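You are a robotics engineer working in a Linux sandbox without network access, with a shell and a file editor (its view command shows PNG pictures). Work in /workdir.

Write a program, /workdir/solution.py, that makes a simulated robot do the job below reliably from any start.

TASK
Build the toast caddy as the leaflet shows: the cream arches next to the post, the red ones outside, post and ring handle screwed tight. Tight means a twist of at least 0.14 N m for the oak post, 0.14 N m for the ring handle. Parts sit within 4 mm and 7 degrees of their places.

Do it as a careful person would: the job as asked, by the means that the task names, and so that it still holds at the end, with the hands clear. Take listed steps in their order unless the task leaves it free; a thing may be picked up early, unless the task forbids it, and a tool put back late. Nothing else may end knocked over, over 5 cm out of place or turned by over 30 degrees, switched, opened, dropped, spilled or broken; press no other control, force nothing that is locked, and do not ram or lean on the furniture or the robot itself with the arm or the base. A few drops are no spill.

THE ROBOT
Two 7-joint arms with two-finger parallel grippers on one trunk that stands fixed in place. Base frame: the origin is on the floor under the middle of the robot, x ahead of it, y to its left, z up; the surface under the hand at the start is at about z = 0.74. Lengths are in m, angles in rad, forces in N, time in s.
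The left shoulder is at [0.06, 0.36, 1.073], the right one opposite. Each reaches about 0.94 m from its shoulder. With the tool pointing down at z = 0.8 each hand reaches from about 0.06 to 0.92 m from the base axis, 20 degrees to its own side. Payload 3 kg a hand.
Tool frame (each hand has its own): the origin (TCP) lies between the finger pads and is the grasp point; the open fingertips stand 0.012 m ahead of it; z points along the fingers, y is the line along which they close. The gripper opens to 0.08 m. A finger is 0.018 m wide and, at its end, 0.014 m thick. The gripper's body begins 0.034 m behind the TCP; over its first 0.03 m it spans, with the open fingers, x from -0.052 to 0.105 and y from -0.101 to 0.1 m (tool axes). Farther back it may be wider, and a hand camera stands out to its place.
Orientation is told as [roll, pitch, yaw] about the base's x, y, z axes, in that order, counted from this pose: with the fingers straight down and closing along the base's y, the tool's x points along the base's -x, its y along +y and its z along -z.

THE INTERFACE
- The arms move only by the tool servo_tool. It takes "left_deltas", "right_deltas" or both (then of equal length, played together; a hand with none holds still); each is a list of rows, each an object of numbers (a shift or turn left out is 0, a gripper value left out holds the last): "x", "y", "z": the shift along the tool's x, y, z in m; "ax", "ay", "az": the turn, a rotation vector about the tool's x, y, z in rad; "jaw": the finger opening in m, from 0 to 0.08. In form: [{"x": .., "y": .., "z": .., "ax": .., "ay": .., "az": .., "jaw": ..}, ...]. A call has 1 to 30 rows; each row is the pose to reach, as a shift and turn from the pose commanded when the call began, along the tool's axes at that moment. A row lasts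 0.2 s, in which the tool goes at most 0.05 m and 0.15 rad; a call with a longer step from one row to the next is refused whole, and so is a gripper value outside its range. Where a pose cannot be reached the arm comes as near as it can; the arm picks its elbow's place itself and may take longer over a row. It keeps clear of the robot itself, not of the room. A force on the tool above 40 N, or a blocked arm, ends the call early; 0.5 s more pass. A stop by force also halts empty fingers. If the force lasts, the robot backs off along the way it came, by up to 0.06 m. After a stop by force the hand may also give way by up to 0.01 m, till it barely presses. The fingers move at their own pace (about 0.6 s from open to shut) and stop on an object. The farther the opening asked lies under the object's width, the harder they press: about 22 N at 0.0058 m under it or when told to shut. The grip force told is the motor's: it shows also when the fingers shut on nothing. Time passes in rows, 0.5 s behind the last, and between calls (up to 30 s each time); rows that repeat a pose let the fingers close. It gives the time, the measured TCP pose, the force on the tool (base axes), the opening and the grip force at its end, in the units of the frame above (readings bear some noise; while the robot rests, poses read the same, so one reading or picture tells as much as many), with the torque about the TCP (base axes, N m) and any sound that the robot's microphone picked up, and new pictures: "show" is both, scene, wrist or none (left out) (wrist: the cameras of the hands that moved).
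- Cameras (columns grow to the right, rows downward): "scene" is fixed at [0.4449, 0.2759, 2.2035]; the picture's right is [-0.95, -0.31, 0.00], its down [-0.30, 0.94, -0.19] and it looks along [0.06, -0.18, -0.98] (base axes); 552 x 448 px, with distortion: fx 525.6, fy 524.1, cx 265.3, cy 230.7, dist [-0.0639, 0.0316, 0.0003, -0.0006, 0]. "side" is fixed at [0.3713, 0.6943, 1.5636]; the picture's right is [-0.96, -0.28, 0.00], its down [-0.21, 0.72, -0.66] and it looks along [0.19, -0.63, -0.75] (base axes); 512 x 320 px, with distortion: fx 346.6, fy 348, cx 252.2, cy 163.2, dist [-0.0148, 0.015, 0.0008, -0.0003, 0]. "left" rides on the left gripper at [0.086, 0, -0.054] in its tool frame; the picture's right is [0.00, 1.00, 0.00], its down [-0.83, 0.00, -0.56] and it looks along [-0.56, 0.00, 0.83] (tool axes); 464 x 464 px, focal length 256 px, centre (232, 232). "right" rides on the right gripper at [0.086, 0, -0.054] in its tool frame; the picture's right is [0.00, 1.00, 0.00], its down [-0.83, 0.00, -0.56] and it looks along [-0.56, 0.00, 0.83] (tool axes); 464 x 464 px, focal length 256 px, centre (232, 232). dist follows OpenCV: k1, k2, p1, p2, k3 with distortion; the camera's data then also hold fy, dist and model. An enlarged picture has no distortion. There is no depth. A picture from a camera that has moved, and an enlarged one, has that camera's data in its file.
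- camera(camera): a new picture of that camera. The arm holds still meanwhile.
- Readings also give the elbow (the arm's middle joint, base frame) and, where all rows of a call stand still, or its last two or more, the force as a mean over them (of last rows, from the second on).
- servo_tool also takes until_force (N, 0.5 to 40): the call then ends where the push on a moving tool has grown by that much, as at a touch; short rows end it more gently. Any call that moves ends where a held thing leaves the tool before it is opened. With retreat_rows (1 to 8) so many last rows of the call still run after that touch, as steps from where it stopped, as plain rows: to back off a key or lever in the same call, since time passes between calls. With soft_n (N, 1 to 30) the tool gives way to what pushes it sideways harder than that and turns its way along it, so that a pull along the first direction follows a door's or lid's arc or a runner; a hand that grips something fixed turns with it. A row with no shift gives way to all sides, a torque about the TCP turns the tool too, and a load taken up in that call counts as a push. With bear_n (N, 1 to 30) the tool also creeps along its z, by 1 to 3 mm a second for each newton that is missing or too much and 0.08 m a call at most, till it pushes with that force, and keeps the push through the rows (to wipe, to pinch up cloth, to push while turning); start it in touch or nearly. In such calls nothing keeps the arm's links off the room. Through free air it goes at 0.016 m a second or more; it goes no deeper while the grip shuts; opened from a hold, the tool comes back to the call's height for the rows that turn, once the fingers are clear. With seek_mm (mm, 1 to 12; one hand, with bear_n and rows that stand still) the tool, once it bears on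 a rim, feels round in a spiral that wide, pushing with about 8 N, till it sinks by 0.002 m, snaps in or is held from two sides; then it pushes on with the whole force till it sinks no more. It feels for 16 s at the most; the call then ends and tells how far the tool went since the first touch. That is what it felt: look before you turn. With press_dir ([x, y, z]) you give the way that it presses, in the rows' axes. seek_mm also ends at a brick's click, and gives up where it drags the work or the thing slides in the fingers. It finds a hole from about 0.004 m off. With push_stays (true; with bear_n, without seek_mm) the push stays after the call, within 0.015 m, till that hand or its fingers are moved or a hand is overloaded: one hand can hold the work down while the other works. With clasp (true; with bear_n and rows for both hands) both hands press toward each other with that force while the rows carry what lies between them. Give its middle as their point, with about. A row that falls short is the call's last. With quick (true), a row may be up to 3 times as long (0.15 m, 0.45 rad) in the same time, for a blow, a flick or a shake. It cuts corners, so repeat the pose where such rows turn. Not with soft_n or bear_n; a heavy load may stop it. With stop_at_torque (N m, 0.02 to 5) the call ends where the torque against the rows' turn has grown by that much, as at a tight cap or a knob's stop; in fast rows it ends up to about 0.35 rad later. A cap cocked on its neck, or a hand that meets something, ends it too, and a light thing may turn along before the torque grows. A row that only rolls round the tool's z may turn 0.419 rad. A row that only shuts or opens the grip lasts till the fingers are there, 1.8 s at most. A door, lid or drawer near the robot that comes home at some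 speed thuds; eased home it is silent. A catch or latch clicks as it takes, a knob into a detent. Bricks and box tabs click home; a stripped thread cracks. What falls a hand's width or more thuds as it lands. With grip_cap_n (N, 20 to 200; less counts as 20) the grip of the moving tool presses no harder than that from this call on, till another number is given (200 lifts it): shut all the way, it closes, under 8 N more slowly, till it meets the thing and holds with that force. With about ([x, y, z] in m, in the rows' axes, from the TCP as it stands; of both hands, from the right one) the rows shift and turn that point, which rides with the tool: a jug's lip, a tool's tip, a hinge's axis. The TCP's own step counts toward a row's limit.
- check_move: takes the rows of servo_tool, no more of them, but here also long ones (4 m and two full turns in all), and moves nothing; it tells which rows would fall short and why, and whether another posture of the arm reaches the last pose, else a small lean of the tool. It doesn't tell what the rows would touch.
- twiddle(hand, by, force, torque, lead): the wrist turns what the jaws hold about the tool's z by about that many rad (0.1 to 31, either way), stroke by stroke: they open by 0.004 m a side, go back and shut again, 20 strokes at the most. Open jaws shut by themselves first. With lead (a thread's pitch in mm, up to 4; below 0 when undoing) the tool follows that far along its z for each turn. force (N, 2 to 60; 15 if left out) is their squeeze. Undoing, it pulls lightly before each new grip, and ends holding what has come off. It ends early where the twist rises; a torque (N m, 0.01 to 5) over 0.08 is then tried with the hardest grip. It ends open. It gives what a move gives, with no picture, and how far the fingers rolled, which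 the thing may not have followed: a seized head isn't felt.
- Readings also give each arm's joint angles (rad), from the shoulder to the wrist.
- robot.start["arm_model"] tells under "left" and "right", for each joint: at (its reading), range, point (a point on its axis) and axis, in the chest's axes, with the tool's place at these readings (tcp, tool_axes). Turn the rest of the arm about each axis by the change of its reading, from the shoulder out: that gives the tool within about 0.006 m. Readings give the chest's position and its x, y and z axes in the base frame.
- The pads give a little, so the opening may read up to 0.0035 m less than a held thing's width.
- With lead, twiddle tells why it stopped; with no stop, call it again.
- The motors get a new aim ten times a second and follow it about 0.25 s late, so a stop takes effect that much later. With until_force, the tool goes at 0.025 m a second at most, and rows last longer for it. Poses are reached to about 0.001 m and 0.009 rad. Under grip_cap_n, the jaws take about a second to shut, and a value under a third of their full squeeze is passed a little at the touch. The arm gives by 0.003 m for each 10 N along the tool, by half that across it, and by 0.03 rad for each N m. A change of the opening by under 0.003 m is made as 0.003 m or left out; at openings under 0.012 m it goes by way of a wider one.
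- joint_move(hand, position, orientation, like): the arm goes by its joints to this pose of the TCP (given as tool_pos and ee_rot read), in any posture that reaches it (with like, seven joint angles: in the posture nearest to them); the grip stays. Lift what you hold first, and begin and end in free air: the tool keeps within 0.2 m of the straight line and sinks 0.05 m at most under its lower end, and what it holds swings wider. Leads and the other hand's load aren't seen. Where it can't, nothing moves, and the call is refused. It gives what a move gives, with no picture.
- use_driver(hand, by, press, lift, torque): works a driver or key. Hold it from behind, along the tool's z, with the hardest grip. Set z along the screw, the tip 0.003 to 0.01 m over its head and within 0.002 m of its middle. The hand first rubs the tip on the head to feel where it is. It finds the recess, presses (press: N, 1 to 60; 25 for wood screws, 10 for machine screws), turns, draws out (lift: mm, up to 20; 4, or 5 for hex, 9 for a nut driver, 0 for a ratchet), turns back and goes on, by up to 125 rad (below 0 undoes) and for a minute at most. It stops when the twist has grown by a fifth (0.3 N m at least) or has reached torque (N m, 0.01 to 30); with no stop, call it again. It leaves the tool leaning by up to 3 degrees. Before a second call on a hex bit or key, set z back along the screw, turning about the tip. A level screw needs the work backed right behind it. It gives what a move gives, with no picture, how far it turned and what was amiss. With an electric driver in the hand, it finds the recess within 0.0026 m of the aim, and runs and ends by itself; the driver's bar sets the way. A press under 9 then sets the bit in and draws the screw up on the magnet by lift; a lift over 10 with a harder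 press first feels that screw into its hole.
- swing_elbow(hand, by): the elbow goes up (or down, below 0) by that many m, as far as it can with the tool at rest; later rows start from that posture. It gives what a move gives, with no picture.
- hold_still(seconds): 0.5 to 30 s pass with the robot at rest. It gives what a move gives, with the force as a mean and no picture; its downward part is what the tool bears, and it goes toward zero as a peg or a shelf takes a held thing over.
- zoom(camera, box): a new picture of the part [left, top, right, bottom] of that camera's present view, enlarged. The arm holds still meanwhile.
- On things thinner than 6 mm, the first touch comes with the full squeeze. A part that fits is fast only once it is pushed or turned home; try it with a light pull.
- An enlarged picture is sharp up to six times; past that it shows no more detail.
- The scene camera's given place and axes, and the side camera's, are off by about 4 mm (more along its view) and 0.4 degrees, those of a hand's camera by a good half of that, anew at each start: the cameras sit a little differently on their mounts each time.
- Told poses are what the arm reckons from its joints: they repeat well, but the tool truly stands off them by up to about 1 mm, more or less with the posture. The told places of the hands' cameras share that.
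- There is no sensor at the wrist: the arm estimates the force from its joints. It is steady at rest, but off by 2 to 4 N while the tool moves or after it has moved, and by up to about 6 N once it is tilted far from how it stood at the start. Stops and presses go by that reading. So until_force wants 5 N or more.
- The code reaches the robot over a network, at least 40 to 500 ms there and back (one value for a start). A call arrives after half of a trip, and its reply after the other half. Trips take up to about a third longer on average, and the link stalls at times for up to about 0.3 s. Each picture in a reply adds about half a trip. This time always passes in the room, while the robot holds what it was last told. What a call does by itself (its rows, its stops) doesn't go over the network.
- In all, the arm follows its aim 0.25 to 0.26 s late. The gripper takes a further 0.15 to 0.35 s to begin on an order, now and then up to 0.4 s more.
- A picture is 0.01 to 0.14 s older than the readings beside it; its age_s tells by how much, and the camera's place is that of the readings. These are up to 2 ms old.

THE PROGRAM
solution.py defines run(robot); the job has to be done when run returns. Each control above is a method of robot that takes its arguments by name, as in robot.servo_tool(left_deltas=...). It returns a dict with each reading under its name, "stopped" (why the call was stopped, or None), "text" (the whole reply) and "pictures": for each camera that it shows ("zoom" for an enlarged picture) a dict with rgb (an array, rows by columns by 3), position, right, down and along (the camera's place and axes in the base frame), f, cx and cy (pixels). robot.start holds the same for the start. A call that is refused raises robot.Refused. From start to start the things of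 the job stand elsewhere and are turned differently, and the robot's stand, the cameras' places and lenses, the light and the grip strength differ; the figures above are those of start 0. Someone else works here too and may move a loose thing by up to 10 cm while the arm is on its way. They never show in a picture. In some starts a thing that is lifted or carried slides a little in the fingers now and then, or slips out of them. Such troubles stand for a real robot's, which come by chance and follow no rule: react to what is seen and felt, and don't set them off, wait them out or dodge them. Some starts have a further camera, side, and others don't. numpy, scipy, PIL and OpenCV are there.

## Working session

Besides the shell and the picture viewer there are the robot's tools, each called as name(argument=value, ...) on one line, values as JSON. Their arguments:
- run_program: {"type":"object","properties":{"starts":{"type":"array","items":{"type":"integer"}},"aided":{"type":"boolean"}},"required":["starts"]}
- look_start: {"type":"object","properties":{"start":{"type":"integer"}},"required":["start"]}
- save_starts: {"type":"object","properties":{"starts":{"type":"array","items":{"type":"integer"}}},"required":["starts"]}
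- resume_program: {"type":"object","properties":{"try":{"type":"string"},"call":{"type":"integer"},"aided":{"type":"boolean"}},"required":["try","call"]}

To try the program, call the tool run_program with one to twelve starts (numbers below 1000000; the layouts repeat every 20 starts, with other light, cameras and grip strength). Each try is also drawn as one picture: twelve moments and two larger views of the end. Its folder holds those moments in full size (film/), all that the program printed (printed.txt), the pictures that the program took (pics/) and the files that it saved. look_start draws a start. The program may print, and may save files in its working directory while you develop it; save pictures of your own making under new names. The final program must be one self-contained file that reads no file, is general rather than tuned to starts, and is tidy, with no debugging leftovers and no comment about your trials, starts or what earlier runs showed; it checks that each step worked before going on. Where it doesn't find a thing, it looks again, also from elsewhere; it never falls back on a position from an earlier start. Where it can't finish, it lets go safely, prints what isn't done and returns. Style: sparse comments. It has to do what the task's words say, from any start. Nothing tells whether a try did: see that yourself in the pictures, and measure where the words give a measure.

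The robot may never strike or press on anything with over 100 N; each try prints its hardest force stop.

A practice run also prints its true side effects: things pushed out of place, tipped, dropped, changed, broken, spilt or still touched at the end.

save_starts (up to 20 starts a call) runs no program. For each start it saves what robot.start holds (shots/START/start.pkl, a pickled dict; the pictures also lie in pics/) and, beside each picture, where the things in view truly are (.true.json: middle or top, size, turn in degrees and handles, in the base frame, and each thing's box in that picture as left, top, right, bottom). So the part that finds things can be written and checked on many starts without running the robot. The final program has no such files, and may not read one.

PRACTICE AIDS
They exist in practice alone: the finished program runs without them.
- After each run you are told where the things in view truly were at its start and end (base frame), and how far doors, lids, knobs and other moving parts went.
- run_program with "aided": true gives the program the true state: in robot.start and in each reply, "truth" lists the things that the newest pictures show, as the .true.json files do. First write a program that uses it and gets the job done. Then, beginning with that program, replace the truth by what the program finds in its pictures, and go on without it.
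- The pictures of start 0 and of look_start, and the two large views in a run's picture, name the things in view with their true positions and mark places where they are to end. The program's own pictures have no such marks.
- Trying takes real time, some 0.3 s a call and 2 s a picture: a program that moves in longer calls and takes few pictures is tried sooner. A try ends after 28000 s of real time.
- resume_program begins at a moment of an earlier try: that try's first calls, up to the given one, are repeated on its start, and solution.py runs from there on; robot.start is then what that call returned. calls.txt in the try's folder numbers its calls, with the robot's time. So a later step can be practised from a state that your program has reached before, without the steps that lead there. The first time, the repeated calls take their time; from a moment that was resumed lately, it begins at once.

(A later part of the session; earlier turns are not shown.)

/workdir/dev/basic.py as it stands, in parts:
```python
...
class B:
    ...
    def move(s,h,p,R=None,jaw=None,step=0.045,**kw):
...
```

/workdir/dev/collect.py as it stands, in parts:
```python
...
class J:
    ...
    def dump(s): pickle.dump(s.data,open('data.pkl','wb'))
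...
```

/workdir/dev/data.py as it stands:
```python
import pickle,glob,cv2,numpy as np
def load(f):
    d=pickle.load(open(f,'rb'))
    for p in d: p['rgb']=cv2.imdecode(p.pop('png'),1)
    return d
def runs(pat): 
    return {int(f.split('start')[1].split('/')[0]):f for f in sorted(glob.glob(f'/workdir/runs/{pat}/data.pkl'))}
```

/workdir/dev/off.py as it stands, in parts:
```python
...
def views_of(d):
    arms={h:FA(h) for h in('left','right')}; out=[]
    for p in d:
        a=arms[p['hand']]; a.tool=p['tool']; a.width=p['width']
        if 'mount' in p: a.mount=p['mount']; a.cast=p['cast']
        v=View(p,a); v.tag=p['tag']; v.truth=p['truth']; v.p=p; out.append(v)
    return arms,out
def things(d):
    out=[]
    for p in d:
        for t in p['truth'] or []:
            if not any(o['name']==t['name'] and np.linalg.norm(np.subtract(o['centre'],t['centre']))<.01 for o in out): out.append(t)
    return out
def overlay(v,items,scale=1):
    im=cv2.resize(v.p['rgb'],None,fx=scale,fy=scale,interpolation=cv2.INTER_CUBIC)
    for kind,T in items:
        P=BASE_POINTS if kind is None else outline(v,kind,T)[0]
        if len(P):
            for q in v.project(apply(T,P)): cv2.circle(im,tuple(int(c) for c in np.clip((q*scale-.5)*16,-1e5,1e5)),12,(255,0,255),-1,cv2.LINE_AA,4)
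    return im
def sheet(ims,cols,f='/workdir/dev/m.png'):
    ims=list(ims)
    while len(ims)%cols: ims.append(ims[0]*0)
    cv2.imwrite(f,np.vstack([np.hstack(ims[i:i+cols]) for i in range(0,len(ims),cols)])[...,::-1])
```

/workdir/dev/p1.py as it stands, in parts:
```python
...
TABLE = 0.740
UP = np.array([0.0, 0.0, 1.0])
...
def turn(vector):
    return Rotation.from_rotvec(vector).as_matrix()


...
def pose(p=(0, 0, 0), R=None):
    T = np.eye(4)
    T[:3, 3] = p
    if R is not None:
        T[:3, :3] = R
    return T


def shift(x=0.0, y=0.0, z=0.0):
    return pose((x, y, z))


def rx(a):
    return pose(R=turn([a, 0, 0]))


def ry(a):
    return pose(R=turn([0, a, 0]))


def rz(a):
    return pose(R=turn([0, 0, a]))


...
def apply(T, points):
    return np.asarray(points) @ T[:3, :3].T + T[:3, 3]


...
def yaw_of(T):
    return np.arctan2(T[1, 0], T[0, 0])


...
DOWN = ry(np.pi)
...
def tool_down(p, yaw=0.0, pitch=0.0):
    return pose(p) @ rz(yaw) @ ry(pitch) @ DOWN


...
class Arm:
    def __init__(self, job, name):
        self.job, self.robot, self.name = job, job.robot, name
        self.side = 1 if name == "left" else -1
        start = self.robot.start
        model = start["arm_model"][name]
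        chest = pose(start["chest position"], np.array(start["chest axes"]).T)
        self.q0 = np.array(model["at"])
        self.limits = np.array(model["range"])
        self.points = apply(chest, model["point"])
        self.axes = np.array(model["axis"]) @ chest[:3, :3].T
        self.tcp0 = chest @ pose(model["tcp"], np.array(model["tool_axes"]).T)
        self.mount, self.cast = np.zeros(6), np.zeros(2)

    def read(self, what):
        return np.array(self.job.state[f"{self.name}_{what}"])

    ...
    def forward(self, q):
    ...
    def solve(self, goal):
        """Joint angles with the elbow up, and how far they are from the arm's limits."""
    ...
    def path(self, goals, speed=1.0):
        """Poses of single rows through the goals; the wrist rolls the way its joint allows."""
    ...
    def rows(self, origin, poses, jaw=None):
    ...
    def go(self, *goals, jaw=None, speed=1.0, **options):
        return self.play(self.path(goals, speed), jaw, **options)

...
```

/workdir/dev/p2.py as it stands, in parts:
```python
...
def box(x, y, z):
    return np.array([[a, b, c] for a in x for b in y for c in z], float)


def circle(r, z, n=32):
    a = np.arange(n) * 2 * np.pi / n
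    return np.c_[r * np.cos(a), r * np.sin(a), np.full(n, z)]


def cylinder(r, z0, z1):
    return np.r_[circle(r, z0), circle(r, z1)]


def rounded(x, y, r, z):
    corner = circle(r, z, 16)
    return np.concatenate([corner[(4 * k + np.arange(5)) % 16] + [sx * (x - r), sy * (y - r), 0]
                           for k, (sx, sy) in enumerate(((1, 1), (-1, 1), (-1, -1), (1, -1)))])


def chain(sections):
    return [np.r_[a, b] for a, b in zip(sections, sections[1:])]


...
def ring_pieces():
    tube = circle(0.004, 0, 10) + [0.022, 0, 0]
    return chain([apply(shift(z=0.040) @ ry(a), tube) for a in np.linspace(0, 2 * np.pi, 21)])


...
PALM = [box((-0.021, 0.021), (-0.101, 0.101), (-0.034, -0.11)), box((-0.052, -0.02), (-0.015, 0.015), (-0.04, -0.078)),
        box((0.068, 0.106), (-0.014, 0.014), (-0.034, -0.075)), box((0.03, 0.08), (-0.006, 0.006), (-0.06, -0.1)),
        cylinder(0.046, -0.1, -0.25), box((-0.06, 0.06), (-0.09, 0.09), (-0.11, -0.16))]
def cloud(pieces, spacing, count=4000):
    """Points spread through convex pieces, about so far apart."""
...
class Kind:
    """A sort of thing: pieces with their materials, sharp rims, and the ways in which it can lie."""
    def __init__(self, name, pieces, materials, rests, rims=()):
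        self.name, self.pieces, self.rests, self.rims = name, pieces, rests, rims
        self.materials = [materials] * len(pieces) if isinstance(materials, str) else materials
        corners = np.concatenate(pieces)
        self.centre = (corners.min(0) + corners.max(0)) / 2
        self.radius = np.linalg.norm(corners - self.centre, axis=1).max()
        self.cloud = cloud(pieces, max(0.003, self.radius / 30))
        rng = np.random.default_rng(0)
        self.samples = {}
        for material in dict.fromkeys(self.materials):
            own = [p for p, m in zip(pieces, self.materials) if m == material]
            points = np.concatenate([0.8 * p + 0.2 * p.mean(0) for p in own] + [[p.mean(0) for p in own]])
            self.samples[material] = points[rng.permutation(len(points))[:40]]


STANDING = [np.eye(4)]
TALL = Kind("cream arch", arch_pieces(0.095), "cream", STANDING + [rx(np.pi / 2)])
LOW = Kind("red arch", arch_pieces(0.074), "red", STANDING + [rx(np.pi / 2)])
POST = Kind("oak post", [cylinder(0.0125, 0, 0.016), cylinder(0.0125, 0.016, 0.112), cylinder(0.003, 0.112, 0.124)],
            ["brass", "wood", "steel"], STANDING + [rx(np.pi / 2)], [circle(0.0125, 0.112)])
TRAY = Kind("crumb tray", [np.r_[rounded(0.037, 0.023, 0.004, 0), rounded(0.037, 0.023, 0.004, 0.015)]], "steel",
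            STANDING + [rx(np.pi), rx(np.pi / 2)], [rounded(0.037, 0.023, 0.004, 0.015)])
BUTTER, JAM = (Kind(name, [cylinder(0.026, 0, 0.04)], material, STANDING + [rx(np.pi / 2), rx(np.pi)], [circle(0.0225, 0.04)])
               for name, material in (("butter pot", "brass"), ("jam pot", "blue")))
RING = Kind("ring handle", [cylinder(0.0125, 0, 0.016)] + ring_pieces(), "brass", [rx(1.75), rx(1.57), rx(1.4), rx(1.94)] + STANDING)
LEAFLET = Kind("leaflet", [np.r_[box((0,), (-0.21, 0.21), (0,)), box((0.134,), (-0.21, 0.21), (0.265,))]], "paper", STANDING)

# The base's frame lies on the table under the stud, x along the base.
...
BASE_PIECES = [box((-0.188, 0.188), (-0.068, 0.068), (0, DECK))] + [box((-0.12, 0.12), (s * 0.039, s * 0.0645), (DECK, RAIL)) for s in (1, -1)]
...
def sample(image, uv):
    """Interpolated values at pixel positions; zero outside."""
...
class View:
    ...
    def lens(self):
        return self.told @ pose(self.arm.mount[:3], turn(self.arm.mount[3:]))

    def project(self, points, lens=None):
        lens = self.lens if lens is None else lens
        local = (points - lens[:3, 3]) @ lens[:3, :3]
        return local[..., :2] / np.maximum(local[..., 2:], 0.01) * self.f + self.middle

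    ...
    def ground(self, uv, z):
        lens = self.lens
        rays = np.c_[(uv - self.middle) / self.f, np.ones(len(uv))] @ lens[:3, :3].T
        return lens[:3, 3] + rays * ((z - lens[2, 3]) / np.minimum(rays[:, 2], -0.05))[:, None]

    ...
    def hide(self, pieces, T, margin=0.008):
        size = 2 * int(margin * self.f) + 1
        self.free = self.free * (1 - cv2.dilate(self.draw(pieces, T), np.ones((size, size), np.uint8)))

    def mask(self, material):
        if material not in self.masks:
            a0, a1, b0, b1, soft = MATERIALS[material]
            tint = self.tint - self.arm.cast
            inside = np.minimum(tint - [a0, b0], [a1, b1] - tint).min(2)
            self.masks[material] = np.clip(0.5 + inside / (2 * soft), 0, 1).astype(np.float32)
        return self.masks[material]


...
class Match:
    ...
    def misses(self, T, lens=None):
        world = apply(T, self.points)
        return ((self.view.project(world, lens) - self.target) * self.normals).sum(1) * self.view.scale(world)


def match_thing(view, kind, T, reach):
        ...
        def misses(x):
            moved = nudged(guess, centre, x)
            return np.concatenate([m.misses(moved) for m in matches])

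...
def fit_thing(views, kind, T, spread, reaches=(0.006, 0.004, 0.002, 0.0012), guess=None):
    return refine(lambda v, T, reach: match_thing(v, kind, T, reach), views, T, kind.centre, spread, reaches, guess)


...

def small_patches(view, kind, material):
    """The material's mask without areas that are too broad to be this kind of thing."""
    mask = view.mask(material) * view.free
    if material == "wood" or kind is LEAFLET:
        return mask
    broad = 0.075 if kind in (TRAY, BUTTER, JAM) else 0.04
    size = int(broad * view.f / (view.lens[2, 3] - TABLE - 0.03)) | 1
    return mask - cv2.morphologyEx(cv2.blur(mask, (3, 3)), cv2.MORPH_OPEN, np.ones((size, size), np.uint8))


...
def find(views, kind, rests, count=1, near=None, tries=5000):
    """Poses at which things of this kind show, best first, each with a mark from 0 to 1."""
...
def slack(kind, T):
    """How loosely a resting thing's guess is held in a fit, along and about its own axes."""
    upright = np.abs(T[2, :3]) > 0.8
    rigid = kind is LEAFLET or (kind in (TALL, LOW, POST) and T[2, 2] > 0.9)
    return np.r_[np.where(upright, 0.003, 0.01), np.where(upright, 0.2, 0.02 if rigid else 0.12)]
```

```bash
cd /workdir/dev
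cat > t_shape.py <<'EOF'
from off import *
import pickle
cal=pickle.load(open('cal005.pkl','rb'))
cases={'crumb tray':[], 'ring handle':[]}; ims=[]
for s,f in list(runs('005*').items())[:5]:
    d=load(f); arms,vs=views_of(d); th=things(d)
    for h in arms: arms[h].mount=cal[s,h]
    for h in arms:
      for n,k in (('crumb tray',TRAY),('ring handle',RING)):
        cv=[v for v in vs if v.tag==n and v.arm.name==h]
        if not cv: continue
        c0=cv[0].ground(np.array([[232,232.]]),.76)[0]
        r=find(cv,k,k.rests[:1],1,near=(c0,.02),tries=1500)
        if r: cases[n].append((cv,r[0][1]))
def test(k,cs):
    out=[]
    for cv,T in cs:
        F,sh=fit_thing(cv,k,T,slack(k,T)); r=np.concatenate([match_thing(v,k,F,.002).misses(F) for v in cv]); out.append((sh,np.mean(np.minimum(np.abs(r),.001))*1e3,np.median(r)*1e3))
    return np.mean(out,0)
for dx in (0.002,0.003,0.004,0.005):
  for r in (.003,.005):
    top=rounded(.037,.023,r,.015); k=Kind('t',[np.r_[rounded(.037-dx,.023-dx,r,0),top]],'steel',STANDING,[top]); print(dx,r,test(k,cases['crumb tray']))
for R,r,z,c in ((.022,.004,.04,.0125),(.022,.0036,.04,.0125),(.022,.0036,.04,.012),(.0225,.0035,.04,.012),(.022,.0036,.039,.012)):
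    tube=circle(r,0,10)+[R,0,0]; k=Kind('r',[cylinder(c,0,.016)]+chain([apply(shift(z=z)@ry(a),tube) for a in np.linspace(0,2*np.pi,21)]),'brass',STANDING); print(R,r,z,c,test(k,cases['ring handle']))
for n,k in (('crumb tray',TRAY),('ring handle',RING)):
    for cv,T in cases[n][:2]:
        F,_=fit_thing(cv,k,T,slack(k,T))
        for v in cv:
            c=(v.project(apply(F,k.centre))*2.5).astype(int); ims.append(overlay(v,[(k,F)],2.5)[c[1]-220:c[1]+220,c[0]-220:c[0]+220])
sheet([i for i in ims if i.shape==(440,440,3)],4)
EOF
python t_shape.py
```

```text
0.002 0.003 [0.8  0.29 0.02]
0.002 0.005 [0.84 0.25 0.01]
0.003 0.003 [0.89 0.24 0.02]
0.003 0.005 [0.91 0.2  0.01]
0.004 0.003 [0.96 0.16 0.  ]
0.004 0.005 [ 0.99  0.12 -0.01]
0.005 0.003 [ 0.96  0.15 -0.  ]
0.005 0.005 [ 0.99  0.11 -0.01]
0.022 0.004 0.04 0.0125 [0.68 0.49 0.29]
0.022 0.0036 0.04 0.0125 [0.72 0.46 0.06]
0.022 0.0036 0.04 0.012 [ 0.74  0.43 -0.03]
0.0225 0.0035 0.04 0.012 [ 0.66  0.47 -0.06]
0.022 0.0036 0.039 0.012 [ 0.73  0.45 -0.02]
```

View /workdir/dev/m.png

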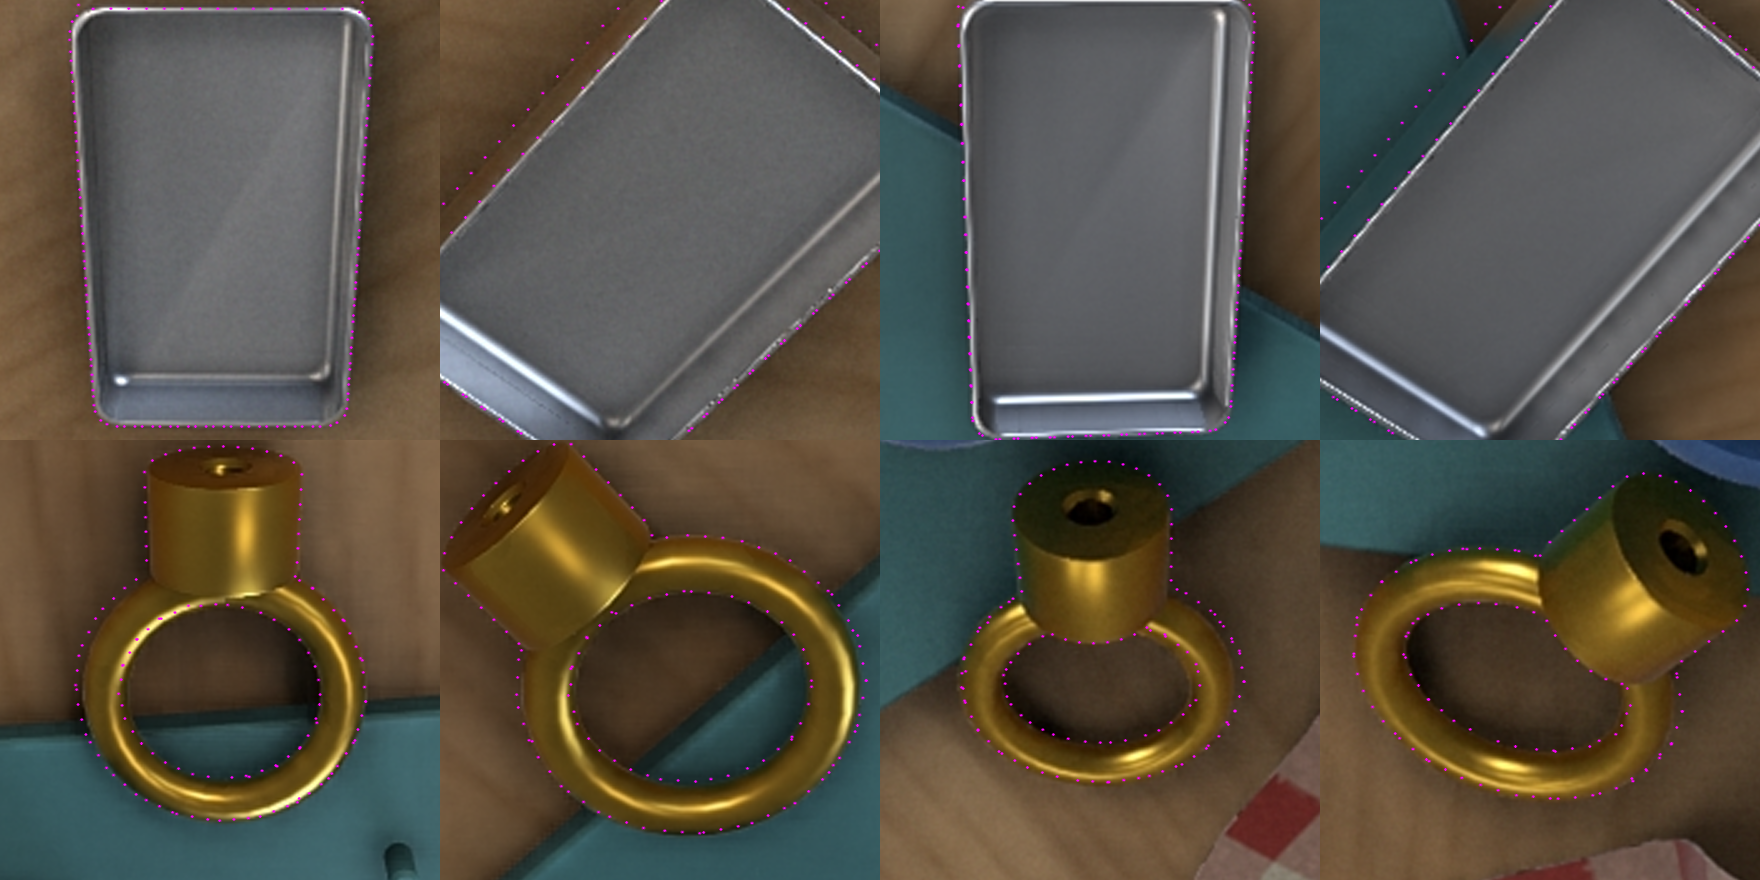

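```bash
cd /workdir/dev && python - <<'EOF'
s=open('p2.py').read()
def rep(a,b):
    global s
    assert a in s,a
    s=s.replace(a,b)
rep('''np.r_[rounded(0.037, 0.023, 0.004, 0), rounded(0.037, 0.023, 0.004, 0.015)]], "steel",
            STANDING + [rx(np.pi), rx(np.pi / 2)], [rounded(0.037, 0.023, 0.004, 0.015)])''','''np.r_[rounded(0.0325, 0.0185, 0.005, 0), rounded(0.037, 0.023, 0.005, 0.015)]], "steel",
            STANDING + [rx(np.pi)], [rounded(0.037, 0.023, 0.005, 0.015)])''')
rep('tube = circle(0.004, 0, 10)','tube = circle(0.0037, 0, 10)')
rep('''        rng = np.random.default_rng(0)
        self.samples = {}
        for material in dict.fromkeys(self.materials):
            own = [p for p, m in zip(pieces, self.materials) if m == material]
            points = np.concatenate([0.8 * p + 0.2 * p.mean(0) for p in own] + [[p.mean(0) for p in own]])
            self.samples[material] = points[rng.permutation(len(points))[:40]]
''','''        self.samples = {}
        for material in dict.fromkeys(self.materials):
            points = cloud([0.75 * p + 0.25 * p.mean(0) for p, m in zip(pieces, self.materials) if m == material], 0.002, 300)
            self.samples[material] = np.random.default_rng(0).permutation(points)[:40]
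''')
rep('''LEAFLET = Kind("leaflet", [np.r_[box((0,), (-0.21, 0.21), (0,)), box((0.134,), (-0.21, 0.21), (0.265,))]], "paper", STANDING)
''','''LEAFLET = [np.r_[box((0, 0.193), (-0.21, 0.21), (0,)), box((0.134,), (-0.21, 0.21), (0.265,))]]
''')
i=s.index('def small_patches')
s=s[:i]+'''def find_leaflet(views):
    """The tent's foot is a straight edge between paper and table, of known length."""
    rng = np.random.default_rng(0)
    along = np.linspace(-0.2, 0.2, 17)
    paper = np.c_[np.full(17, 0.002), along, np.full(17, 0.004)]
    front = paper * [-4, 1, 0]
    ends = box((0, 0.01), (-0.23, -0.222, 0.222, 0.23), (0,))

    def marks(places):
        poses = turns_about(UP, places[:, 2])
        poses[:, :3, 3] = np.c_[places[:, :2], np.full(len(places), TABLE)]
        total = 0
        for view in views:
            a, b, c = (view.project(spread_over(poses, points)) for points in (paper, front, ends))
            edge = sample(view.mask("paper"), a) * sample(view.mask("wood"), b)
            total = total + ((edge - 0.4) * sample(view.free, a) * sample(view.free, b)).sum(1)
            total = total - (sample(view.mask("paper"), c) * sample(view.free, c)).sum(1)
        return total

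    places = rng.uniform([0.55, -0.4, -0.6], [1.05, 0.4, 0.6], (30000, 3))
    for size in (1, 0.5, 0.25):
        places = places[np.argsort(-marks(places))[:20]].repeat(100, 0) + rng.normal(0, size, (2000, 3)) * [0.005, 0.03, 0.03]
    score = marks(places)
    x, y, yaw = places[score.argmax()]
    return shift(x, y, TABLE) @ rz(yaw) if score.max() > 4 else None


def turns_about(axis, angles):
    poses = np.tile(np.eye(4), (len(angles), 1, 1))
    poses[:, :3, :3] = turn(np.outer(angles, axis))
    return poses


def spread_over(poses, points):
    return points @ poses[:, :3, :3].transpose(0, 2, 1) + poses[:, None, :3, 3]


def small_patches(view, kind, material):
    """The material's mask over the table, without areas that are too broad for this kind of thing."""
    mask = view.mask(material) * view.free
    if material == "wood":
        return mask
    broad = 0.08 if kind in (TRAY, BUTTER, JAM) else 0.045
    size = int(broad * view.f / (view.lens[2, 3] - TABLE - 0.03)) | 1
    mask = mask - cv2.morphologyEx(cv2.blur(mask, (3, 3)), cv2.MORPH_OPEN, np.ones((size, size), np.uint8))
    return np.maximum(mask, 0) * view.mask("table")


def coverage(views, masks, kind, poses):
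    """For each pose, how well the thing's inside shows its own colours."""
    score = 1.0
    for material, points in kind.samples.items():
        world, hit, seen = spread_over(poses, points), 0, 0
        for view, own in zip(views, masks):
            uv = view.project(world)
            hit, seen = hit + sample(own[material], uv).mean(1), seen + sample(view.free, uv).mean(1)
        share = hit / np.maximum(seen, 0.9)
        trim = len(kind.samples) > 1 and material != "wood"
        score = score * (0.3 + 0.7 * np.tanh(3 * share) if trim else share)
    return score


def proposals(view, masks, kind, rests, near, rng, tries=3000):
    """Random resting poses that put a point of the thing on a pixel of its colour."""
    for material in (m for m in kind.samples if m != "wood"):
        pixels = np.argwhere(cv2.blur(masks[material], (2, 2)) > 0.6)[:, ::-1] + 0.0
        if near is not None:
            pixels = pixels[np.linalg.norm(view.ground(pixels, near[0][2]) - near[0], axis=1) < near[1] + 1.5 * kind.radius]
        for rest in rests if len(pixels) else ():
            T = turns_about(UP, rng.uniform(-np.pi, np.pi, tries)) @ rest
            T[:, 2, 3] = TABLE - apply(rest, kind.cloud)[:, 2].min() + rng.choice([0, 0.008], tries)
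            points = np.einsum("nij,nj->ni", T[:, :3, :3], rng.choice(kind.samples[material], tries)) + T[:, :3, 3]
            T[:, :3, 3] += view.ground(rng.choice(pixels, tries), points[:, 2]) - points
            yield T


def find(views, kind, rests, count=1, near=None):
    """Poses at which things of this kind show, best first, each with a mark from 0 to 1."""
    rng = np.random.default_rng(1)
    masks = [{m: small_patches(view, kind, m) for m in kind.samples} for view in views]
    poses = [T for view, own in zip(views, masks) for T in proposals(view, own, kind, rests, near, rng)]
    if not poses:
        return []
    poses = np.concatenate(poses)
    score, found = coverage(views, masks, kind, poses), []
    for _ in range(2 * count + 2 * len(rests) + 1):
        if score.max() < 0.2:
            break
        T = poses[score.argmax()]
        score[(np.linalg.norm(poses[:, :3, 3] - T[:3, 3], axis=1) < 0.015) & (np.abs(poses[:, 2, 2] - T[2, 2]) < 0.5)] = 0
        for size in (1, 0.6, 0.4, 0.25):
            centre = apply(T, kind.centre)
            others = pose(centre) @ turns_about(UP, rng.normal(0, 0.2 * size, 200)) @ pose(-centre) @ T
            others[:, :2, 3] += rng.normal(0, 0.08 * size * kind.radius, (200, 2))
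            others[0] = T
            T = others[coverage(views, masks, kind, others).argmax()]
        T, share = fit_thing(views, kind, T, slack(kind, T), (0.008, 0.005, 0.003))
        found.append((share * coverage(views, masks, kind, T[None])[0], T))
    best = []
    for mark, T in sorted(found, key=lambda item: -item[0]):
        if all(np.linalg.norm(apply(T, kind.centre) - apply(other, kind.centre)) > 0.017 for _, other in best):
            best.append((mark, T))
    return best[:count]


def slack(kind, T):
    """How loosely a resting thing's guess is held in a fit, along and about its own axes."""
    upright = np.abs(T[2, :3]) > 0.8
    held_up = kind in (TALL, LOW, POST) and T[2, 2] > 0.9
    return np.r_[np.where(upright, 0.003, 0.01), np.where(upright, 0.2, 0.02 if held_up else 0.12)]
'''
rep('''        if material not in self.masks:
            a0,''','''        if material == "table" and material not in self.masks:
            top = cv2.erode(np.uint8(self.mask("wood") + self.mask("teal") > 0.5), np.ones((9, 9), np.uint8))
            self.masks[material] = np.zeros_like(self.light)
            if top.any():
                cv2.fillConvexPoly(self.masks[material], cv2.convexHull(cv2.findNonZero(top)), 1)
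        if material not in self.masks:
            a0,''')
open('p2.py','w').write(s)
EOF
cat > t_find.py <<'EOF'
from off import *
import pickle
cal=pickle.load(open('cal005.pkl','rb'))
K={'tall arch':TALL,'low arch':LOW,'jam pot':JAM,'butter pot':BUTTER,'crumb tray':TRAY,'ring handle':RING,'oak post':POST}
ims=[]
for s,f in runs('005*').items():
    if len(sys.argv)>1 and str(s) not in sys.argv: continue
    d=load(f); arms,vs=views_of(d); th=things(d); t0=time.time()
    for h in arms: arms[h].mount=cal[s,h]
    sv=[v for v in vs if v.tag=='survey']; items=[]
    tb=[t for t in th if 'base' in t['name']][0]; B=pose(np.array(tb['centre'])-[0,0,.015])@rz(np.radians(tb['yaw']))
    L=find_leaflet(sv); tl=[t for t in th if 'leaflet' in t['name']][0]
    print(s,'leaf',None if L is None else (np.round((apply(L,[.0965,0,0])-tl['centre'])[:2]*1e3),round(np.degrees(yaw_of(L))-tl['yaw']-90)),end=' | ')
    for v in sv:
        if L is not None: v.hide(LEAFLET,L)
        v.hide(BASE_PIECES,B)
    for n,k in K.items():
        tt=[t for t in th if t['name']==n]
        r=find(sv,k,k.rests[:1],len(tt)+1); out=[]
        for m,T in r:
            c=apply(T,k.centre); e=min((c-t['centre'] for t in tt),key=np.linalg.norm) if tt else c
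            out.append(f'{m:.2f}:{np.linalg.norm(e)*1e3:.0f}')
        items+=[(k,T) for m,T in r[:len(tt)]]
        for m,T in r[:len(tt)]:
            if m>.3 and k not in (TALL,):
                for v in sv: v.hide(k.pieces,T,.004)
        print(n[:4],' '.join(out),end=' | ')
    print(f'({time.time()-t0:.1f}s)')
    ims+=[overlay(v,items) for v in sv]
sheet(ims[:8],4)
EOF
python t_find.py
```

```text
20 leaf (array([ 3., -6.]), 0) | tall 0.79:3 0.71:4 0.70:3 0.68:3 0.09:41 | low  0.74:2 0.72:3 0.55:2 0.55:3 0.10:224 | jam  1.00:8 | butt 0.73:2 0.28:24 | crum 0.86:2 0.82:2 | ring 0.76:2 | oak  0.32:4 0.05:923 | (3.8s)
21 leaf (array([ 1., -7.]), 0) | tall 0.84:3 0.73:2 0.69:2 0.69:2 0.10:261 | low  0.70:2 0.70:2 0.63:2 0.58:3 0.21:281 | jam  0.91:2 | butt 0.22:919 0.12:886 | crum 0.93:2 0.82:2 | ring 0.77:2 0.30:42 | oak  0.24:2 0.05:182 | (3.5s)
22 leaf (array([ 3., -4.]), 0) | tall 0.80:2 0.77:3 0.76:1 0.75:3 0.09:33 | low  0.66:1 0.63:2 0.63:2 0.59:2 0.12:306 | jam  0.82:1 | butt 0.84:15 | crum 0.97:2 0.81:1 | ring 0.67:2 | oak  0.33:2 | (3.4s)
24 leaf (array([3., 8.]), -1) | tall 0.80:2 0.80:2 0.76:2 0.73:1 0.07:39 | low  0.73:1 0.67:1 0.62:1 0.51:3 0.11:252 | jam  0.86:1 | butt 0.70:1 0.20:917 | crum 0.83:2 0.83:0 | ring 0.91:1 0.43:18 | oak  0.28:3 0.04:905 | (3.5s)
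25 leaf (array([2., 4.]), -1) | tall 0.82:2 0.81:1 0.80:1 0.73:1 0.44:85 | low  0.67:2 0.63:2 0.62:2 0.60:2 0.17:319 | jam  0.86:3 | butt 0.72:3 | crum 0.80:3 0.78:3 | ring 0.73:3 0.10:30 | oak  0.25:2 0.04:655 | (3.4s)
26 leaf (array([5., 2.]), 0) | tall 0.79:1 0.77:1 0.74:2 0.74:3 0.08:44 | low  0.68:1 0.61:1 0.58:2 0.57:1 0.16:315 | jam  0.77:2 | butt 0.80:3 | crum 0.95:1 0.90:3 | ring 0.79:1 | oak  0.26:2 | (3.3s)
28 leaf (array([ 3., -2.]), 0) | tall 0.79:4 0.71:2 0.58:4 0.53:22 0.49:2 | low  0.75:2 0.63:2 0.62:2 0.45:1 0.21:314 | jam  0.95:3 | butt 0.86:2 | crum 0.88:2 0.82:2 | ring 0.90:8 0.45:11 | oak  0.17:2 0.04:690 | (3.3s)
29 leaf (array([4., 7.]), 0) | tall 0.74:3 0.73:2 0.65:2 0.64:2 0.19:17 | low  0.65:2 0.61:2 0.56:1 0.55:2 0.10:245 | jam  0.97:11 | butt 0.84:1 | crum 0.78:2 0.72:4 | ring 0.77:4 | oak  0.36:5 0.06:892 | (3.5s)
```

```bash
cd /workdir/dev && python t_find.py 21 28 >/dev/null
```

```text
(no output)
```

View /workdir/dev/m.png

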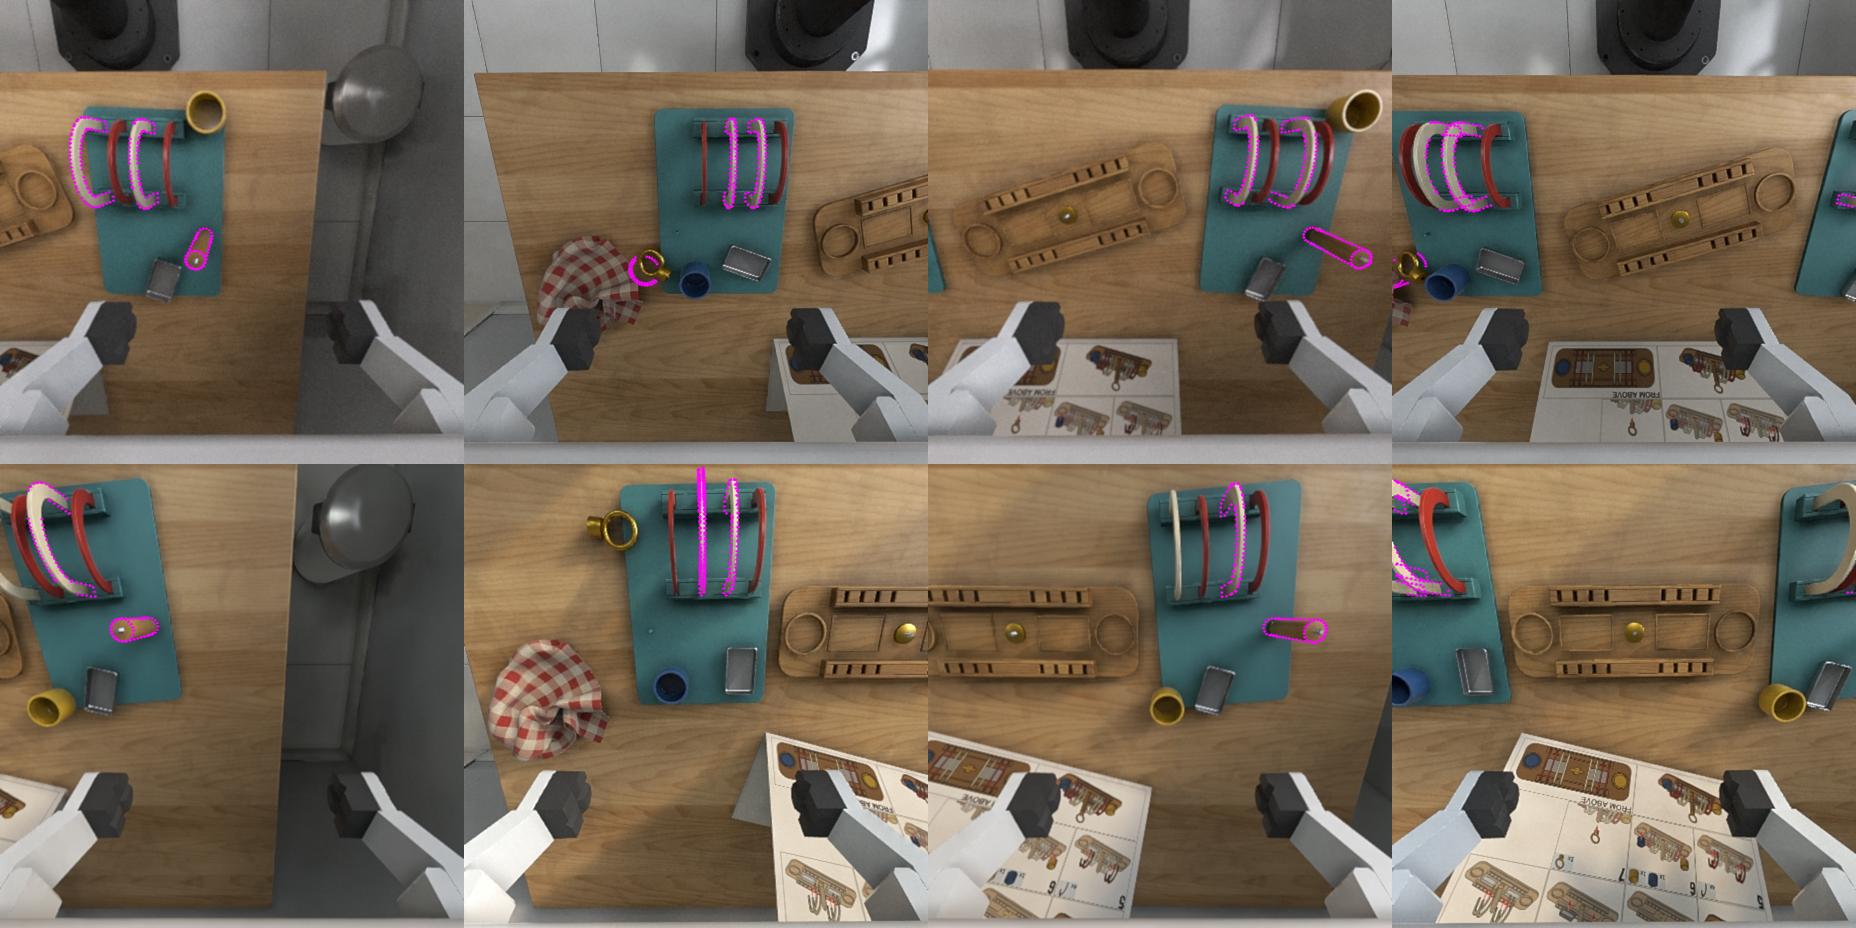

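```bash
cd /workdir/dev
cat > e5.py <<'EOF'
def run(robot):
    j=J(robot); rng=np.random.default_rng(0); out=[]
    j.R.go(tool_down((.4,-.45,1.08))); a=j.L; a.go(tool_down((.45,.35,1.08)))
    for k in range(260):
        p=[rng.uniform(.3,.85),rng.uniform(-.15,.5),rng.uniform(.78,1.0)]
        T=tool_down(p,rng.uniform(-np.pi,np.pi),rng.uniform(-.7,.7))
        if k>=200: T=pose((rng.uniform(.4,.55),0,rng.uniform(.9,1.05)))@rz(rng.uniform(-.5,.5))@rx(-rng.uniform(.6,1.6))@DOWN@rz(rng.uniform(-3.14,3.14))
        P=a.path([T]); P=P[::-3][::-1]
        r=robot.check_move(left_deltas=a.rows(a.tool,P))
        if k in(0,1,2,3): print({x:y for x,y in r.items() if x not in('truth','pictures')})
        out.append((T,a.solve(T),a.forward(a.solve(T)[0])[1],len(P),r['text']))
    pickle.dump(out,open('chk.pkl','wb'))
EOF
cat p1.py p2.py collect.py exp.py e5.py > ../solution.py
```

```text
(no output)
```

run_program(starts=[0], aided=true)

```text
start 0: the program ran to its end; ended at 28 s after 262 calls; force stops 0; side effects: none; picture: runs/010_start0/film.png
truly, at the start (base frame, m): toast caddy base middle [0.606, -0.022, 0.755], turned 12.0 degrees; tall arch middle [0.537, 0.334, 0.795], turned -90.0 degrees; tall arch middle [0.537, 0.264, 0.795], turned -90.0 degrees; low arch middle [0.537, 0.369, 0.785], turned -90.0 degrees; low arch middle [0.537, 0.299, 0.785], turned -90.0 degrees; tall arch middle [0.517, -0.287, 0.795], turned -88.0 degrees; tall arch middle [0.518, -0.322, 0.795], turned -88.0 degrees; low arch middle [0.516, -0.252, 0.785], turned -88.0 degrees; low arch middle [0.52, -0.357, 0.785], turned -88.0 degrees; crumb tray middle [0.683, 0.172, 0.747], turned -29.0 degrees; butter pot middle [0.716, 0.437, 0.768],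 turned -101.0 degrees; crumb tray middle [0.635, -0.213, 0.755], turned 123.0 degrees; jam pot middle [0.71, -0.362, 0.768], turned -88.0 degrees; oak post middle [0.647, 0.412, 0.81], turned -90.0 degrees; ring handle middle [0.664, -0.439, 0.752], turned 178.0 degrees; teal drying board middle [0.594, -0.322, 0.753], turned -88.0 degrees
truly, at the end (base frame, m): toast caddy base middle [0.606, -0.022, 0.755], turned 12.0 degrees; tall arch middle [0.537, 0.334, 0.795], turned -90.0 degrees; tall arch middle [0.537, 0.264, 0.795], turned -90.0 degrees; low arch middle [0.537, 0.369, 0.785], turned -90.0 degrees; low arch middle [0.537, 0.299, 0.785], turned -90.0 degrees; tall arch middle [0.517, -0.287, 0.795], turned -88.0 degrees; tall arch middle [0.518, -0.322, 0.795], turned -88.0 degrees; low arch middle [0.516, -0.252, 0.785], turned -88.0 degrees; low arch middle [0.52, -0.357, 0.785], turned -88.0 degrees; crumb tray middle [0.683, 0.172, 0.747], turned -29.0 degrees; butter pot middle [0.716, 0.437, 0.768], turned -101.0 degrees; crumb tray middle [0.635, -0.213, 0.755], turned 123.0 degrees; jam pot middle [0.71, -0.362, 0.768], turned -88.0 degrees; oak post middle [0.647, 0.412, 0.81], turned -90.0 degrees; ring handle middle [0.664, -0.439, 0.752], turned 178.0 degrees; teal drying board middle [0.612, 0.337, 0.753], turned -90.0 degrees
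{'stopped': None, 'text': 'every row is in reach', 'every row is in reach': ''}
{'stopped': None, 'text': 'left hand would fall short: row 3 (row 3: the arm is stretched; short by 0.062 m and 0.105 rad; no clear posture reaches the last pose from here)', 'left hand would fall short': 'row 3 (row 3: the arm is stretched; short by 0.062 m and 0.105 rad; no clear posture reaches the last pose from here)'}
{'stopped': None, 'text': 'left hand would fall short: row 8 (row 8: the arm is stretched; short by 0.016 m and 0.07 rad; no clear posture reaches the last pose from here; it does with the tool turned by [-0.262, -0.436, -0.122] rad about the base axes)', 'left hand would fall short': 'row 8 (row 8: the arm is stretched; short by 0.016 m and 0.07 rad; no clear posture reaches the last pose from here; it does with the tool turned by [-0.262, -0.436, -0.122] rad about the base axes)'}
{'stopped': None, 'text': 'every row is in reach', 'every row is in reach': ''}
```

```bash
cd /workdir/dev && cat > t_chk.py <<'EOF'
from off import *
import pickle,re
d=pickle.load(open('../runs/010_start0/chk.pkl','rb'))
def seg(p,a,b):
    s=np.clip((p-a)@(b-a)/((b-a)@(b-a)),0,1); return np.linalg.norm(p-a-s*(b-a))
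ok=0
rows=[]
for k,(T,(q,m),pts,n,t) in enumerate(d):
    c=apply(T,[.088,0,-.06]); dist=seg(c,pts[3],pts[5]); good='every' in t
    rows.append((k,good,m,dist,q,n,t))
print(np.round(d[0][2],3), np.array(pickle.load(open('../shots/0/start.pkl','rb'))['arm_model']['left']['range']))
print('good with margin<0.1',[(k,round(m,2)) for k,g,m,*_ in rows if g and m<.1])
print('good low dist',sorted((round(r[3],3),round(r[4][5],2)) for r in rows if r[1])[:12])
for k,g,m,dist,q,n,t in rows:
    if not g and m>0.0: print(k,round(m,2),round(dist,3),q,n,re.sub(r'left hand would fall short: ','',t)[:110])
EOF
python t_chk.py
```

```text
[[0.06 0.36 1.07]
 [0.06 0.36 1.07]
 [0.23 0.23 1.31]
 [0.28 0.2  1.25]
 [0.53 0.1  0.97]
 [0.53 0.1  0.97]
 [0.61 0.02 0.88]] [[-2.86  2.86]
 [-1.73  1.73]
 [-2.86  2.86]
 [ 0.1   3.04]
 [-2.86  2.86]
 [-0.58  3.12]
 [-3.65  2.08]]
good with margin<0.1 [(3, np.float64(-0.23)), (11, np.float64(-0.11)), (14, np.float64(0.06)), (16, np.float64(-0.09)), (25, np.float64(0.07)), (38, np.float64(-0.11)), (43, np.float64(0.06)), (55, np.float64(-0.06)), (63, np.float64(-0.23)), (68, np.float64(-0.4)), (71, np.float64(-0.06)), (77, np.float64(-0.1)), (78, np.float64(-0.09)), (79, np.float64(-0.27)), (80, np.float64(0.02)), (100, np.float64(-0.14)), (111, np.float64(-0.04)), (115, np.float64(0.04)), (120, np.float64(-0.39)), (125, np.float64(-0.41)), (135, np.float64(-0.22)), (137, np.float64(-0.32)), (141, np.float64(-0.07)), (143, np.float64(-0.06)), (144, np.float64(-0.35)), (154, np.float64(0.02)), (157, np.float64(0.07)), (161, np.float64(-0.01)), (164, np.float64(-0.07)), (168, np.float64(0.07)), (170, np.float64(-0.17)), (172, np.float64(-0.06)), (176, np.float64(-0.05)), (183, np.float64(0.02)), (184, np.float64(-0.02)), (189, np.float64(-0.12)), (208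, np.float64(-0.16)), (215, np.float64(0.1)), (224, np.float64(-0.23)), (225, np.float64(-0.18)), (229, np.float64(0.02)), (231, np.float64(0.07)), (234, np.float64(0.05)), (235, np.float64(0.05)), (237, np.float64(0.09)), (239, np.float64(-0.01)), (251, np.float64(-0.01))]
good low dist [(np.float64(0.13), np.float64(1.85)), (np.float64(0.144), np.float64(1.62)), (np.float64(0.146), np.float64(1.47)), (np.float64(0.146), np.float64(1.49)), (np.float64(0.147), np.float64(-0.51)), (np.float64(0.147), np.float64(0.44)), (np.float64(0.147), np.float64(0.45)), (np.float64(0.147), np.float64(0.53)), (np.float64(0.147), np.float64(0.71)), (np.float64(0.147), np.float64(1.24)), (np.float64(0.147), np.float64(1.44)), (np.float64(0.147), np.float64(1.44))]
7 0.34 0.229 [ 0.44 -0.04 -0.    2.35  0.01  1.03 -3.12] 9 row 8, 9 (row 8: joint 2, 7 at its end (1 is at the shoulder); short by 0.003 m and 0.524 rad; another posture
15 0.35 0.229 [ 0.22 -0.06  0.    2.33 -0.01  0.93 -3.23] 9 row 9 (row 9: joint 2, 7 at its end (1 is at the shoulder); short by 0.001 m and 0.07 rad; another posture of 
19 0.24 0.228 [ 0.48  1.01  0.01  0.85  0.12  0.85 -3.41] 10 row 9, 10 (row 9: joint 7 at its end (1 is at the shoulder); short by 0.007 m and 0.733 rad; another posture o
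20 0.62 0.229 [ 0.61  0.52 -0.    1.58  0.04  1.36 -3.03] 9 row 8, 9 (row 8: joint 2, 7 at its end (1 is at the shoulder); short by 0.007 m and 0.82 rad; another posture 
32 0.15 0.212 [ 0.44  0.15 -0.06  2.54 -0.84  0.11 -2.09] 8 row 8 (row 8: joint 7 at its end (1 is at the shoulder); short by 0.003 m and 0.401 rad; another posture of th
33 0.42 0.229 [ 0.68  0.07 -0.    2.27  0.    0.79 -3.2 ] 10 row 9, 10 (row 9: joint 2, 7 at its end (1 is at the shoulder); short by 0.005 m and 0.489 rad; another postur
39 0.93 0.222 [ 0.76  0.7  -0.    1.38 -0.09  0.96 -2.48] 8 row 8 (row 8: joint 7 at its end (1 is at the shoulder); short by 0.013 m and 1.117 rad; another posture of th
42 0.1 0.227 [ 0.76  0.39  0.03  2.36 -0.63  0.87 -3.55] 12 row 8, 9, 10 (row 8: joint 2, 7 at its end (1 is at the shoulder); short by 0.005 m and 0.716 rad; another pos
61 0.7 0.229 [ 0.22  0.78 -0.    1.15  0.04  1.41 -2.95] 8 row 8 (row 8: joint 7 at its end (1 is at the shoulder); short by 0.006 m and 0.803 rad; another posture of th
101 0.41 0.229 [ 0.66  0.22 -0.02  2.28 -0.08 -0.   -3.05] 10 row 9, 10 (row 9: joint 7 at its end (1 is at the shoulder); short by 0.003 m and 0.454 rad; another posture o
113 0.13 0.229 [ 0.64  0.23  0.03  2.55 -0.4   0.99 -3.35] 11 row 9, 10 (row 9: joint 2, 7 at its end (1 is at the shoulder); short by 0.003 m and 0.349 rad; another postur
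119 0.12 0.227 [ 0.14  0.37  0.01  2.15 -0.22  0.91 -3.53] 10 row 9 (row 9: joint 2, 7 at its end (1 is at the shoulder); short by 0.001 m and 0.105 rad; another posture of
138 0.11 0.229 [ 0.85  0.12  0.    2.58  0.07  0.23 -3.29] 10 row 8, 9, 10 (row 8: joint 7 at its end (1 is at the shoulder); short by 0.005 m and 0.716 rad; another postur
152 0.72 0.229 [ 0.76  0.35 -0.01  1.75  0.07  1.33 -2.92] 9 row 8, 9 (row 8: joint 2, 7 at its end (1 is at the shoulder); short by 0.008 m and 0.838 rad; another posture
165 0.6 0.228 [ 0.87  0.51  0.    2.09  0.06  0.68 -2.9 ] 9 row 8, 9 (row 8: joint 2, 7 at its end (1 is at the shoulder); short by 0.009 m and 0.89 rad; another posture 
191 0.71 0.229 [ 0.42  0.74 -0.    1.75 -0.01  0.62 -2.94] 9 row 9 (row 9: joint 7 at its end (1 is at the shoulder); short by 0.005 m and 0.576 rad; another posture of th
232 0.01 0.225 [ 0.63  0.17 -0.03  2.26  0.9   0.86 -3.64] 9 row 8, 9 (row 8: joint 7 at its end (1 is at the shoulder); short by 0.005 m and 0.75 rad; another posture of 
```

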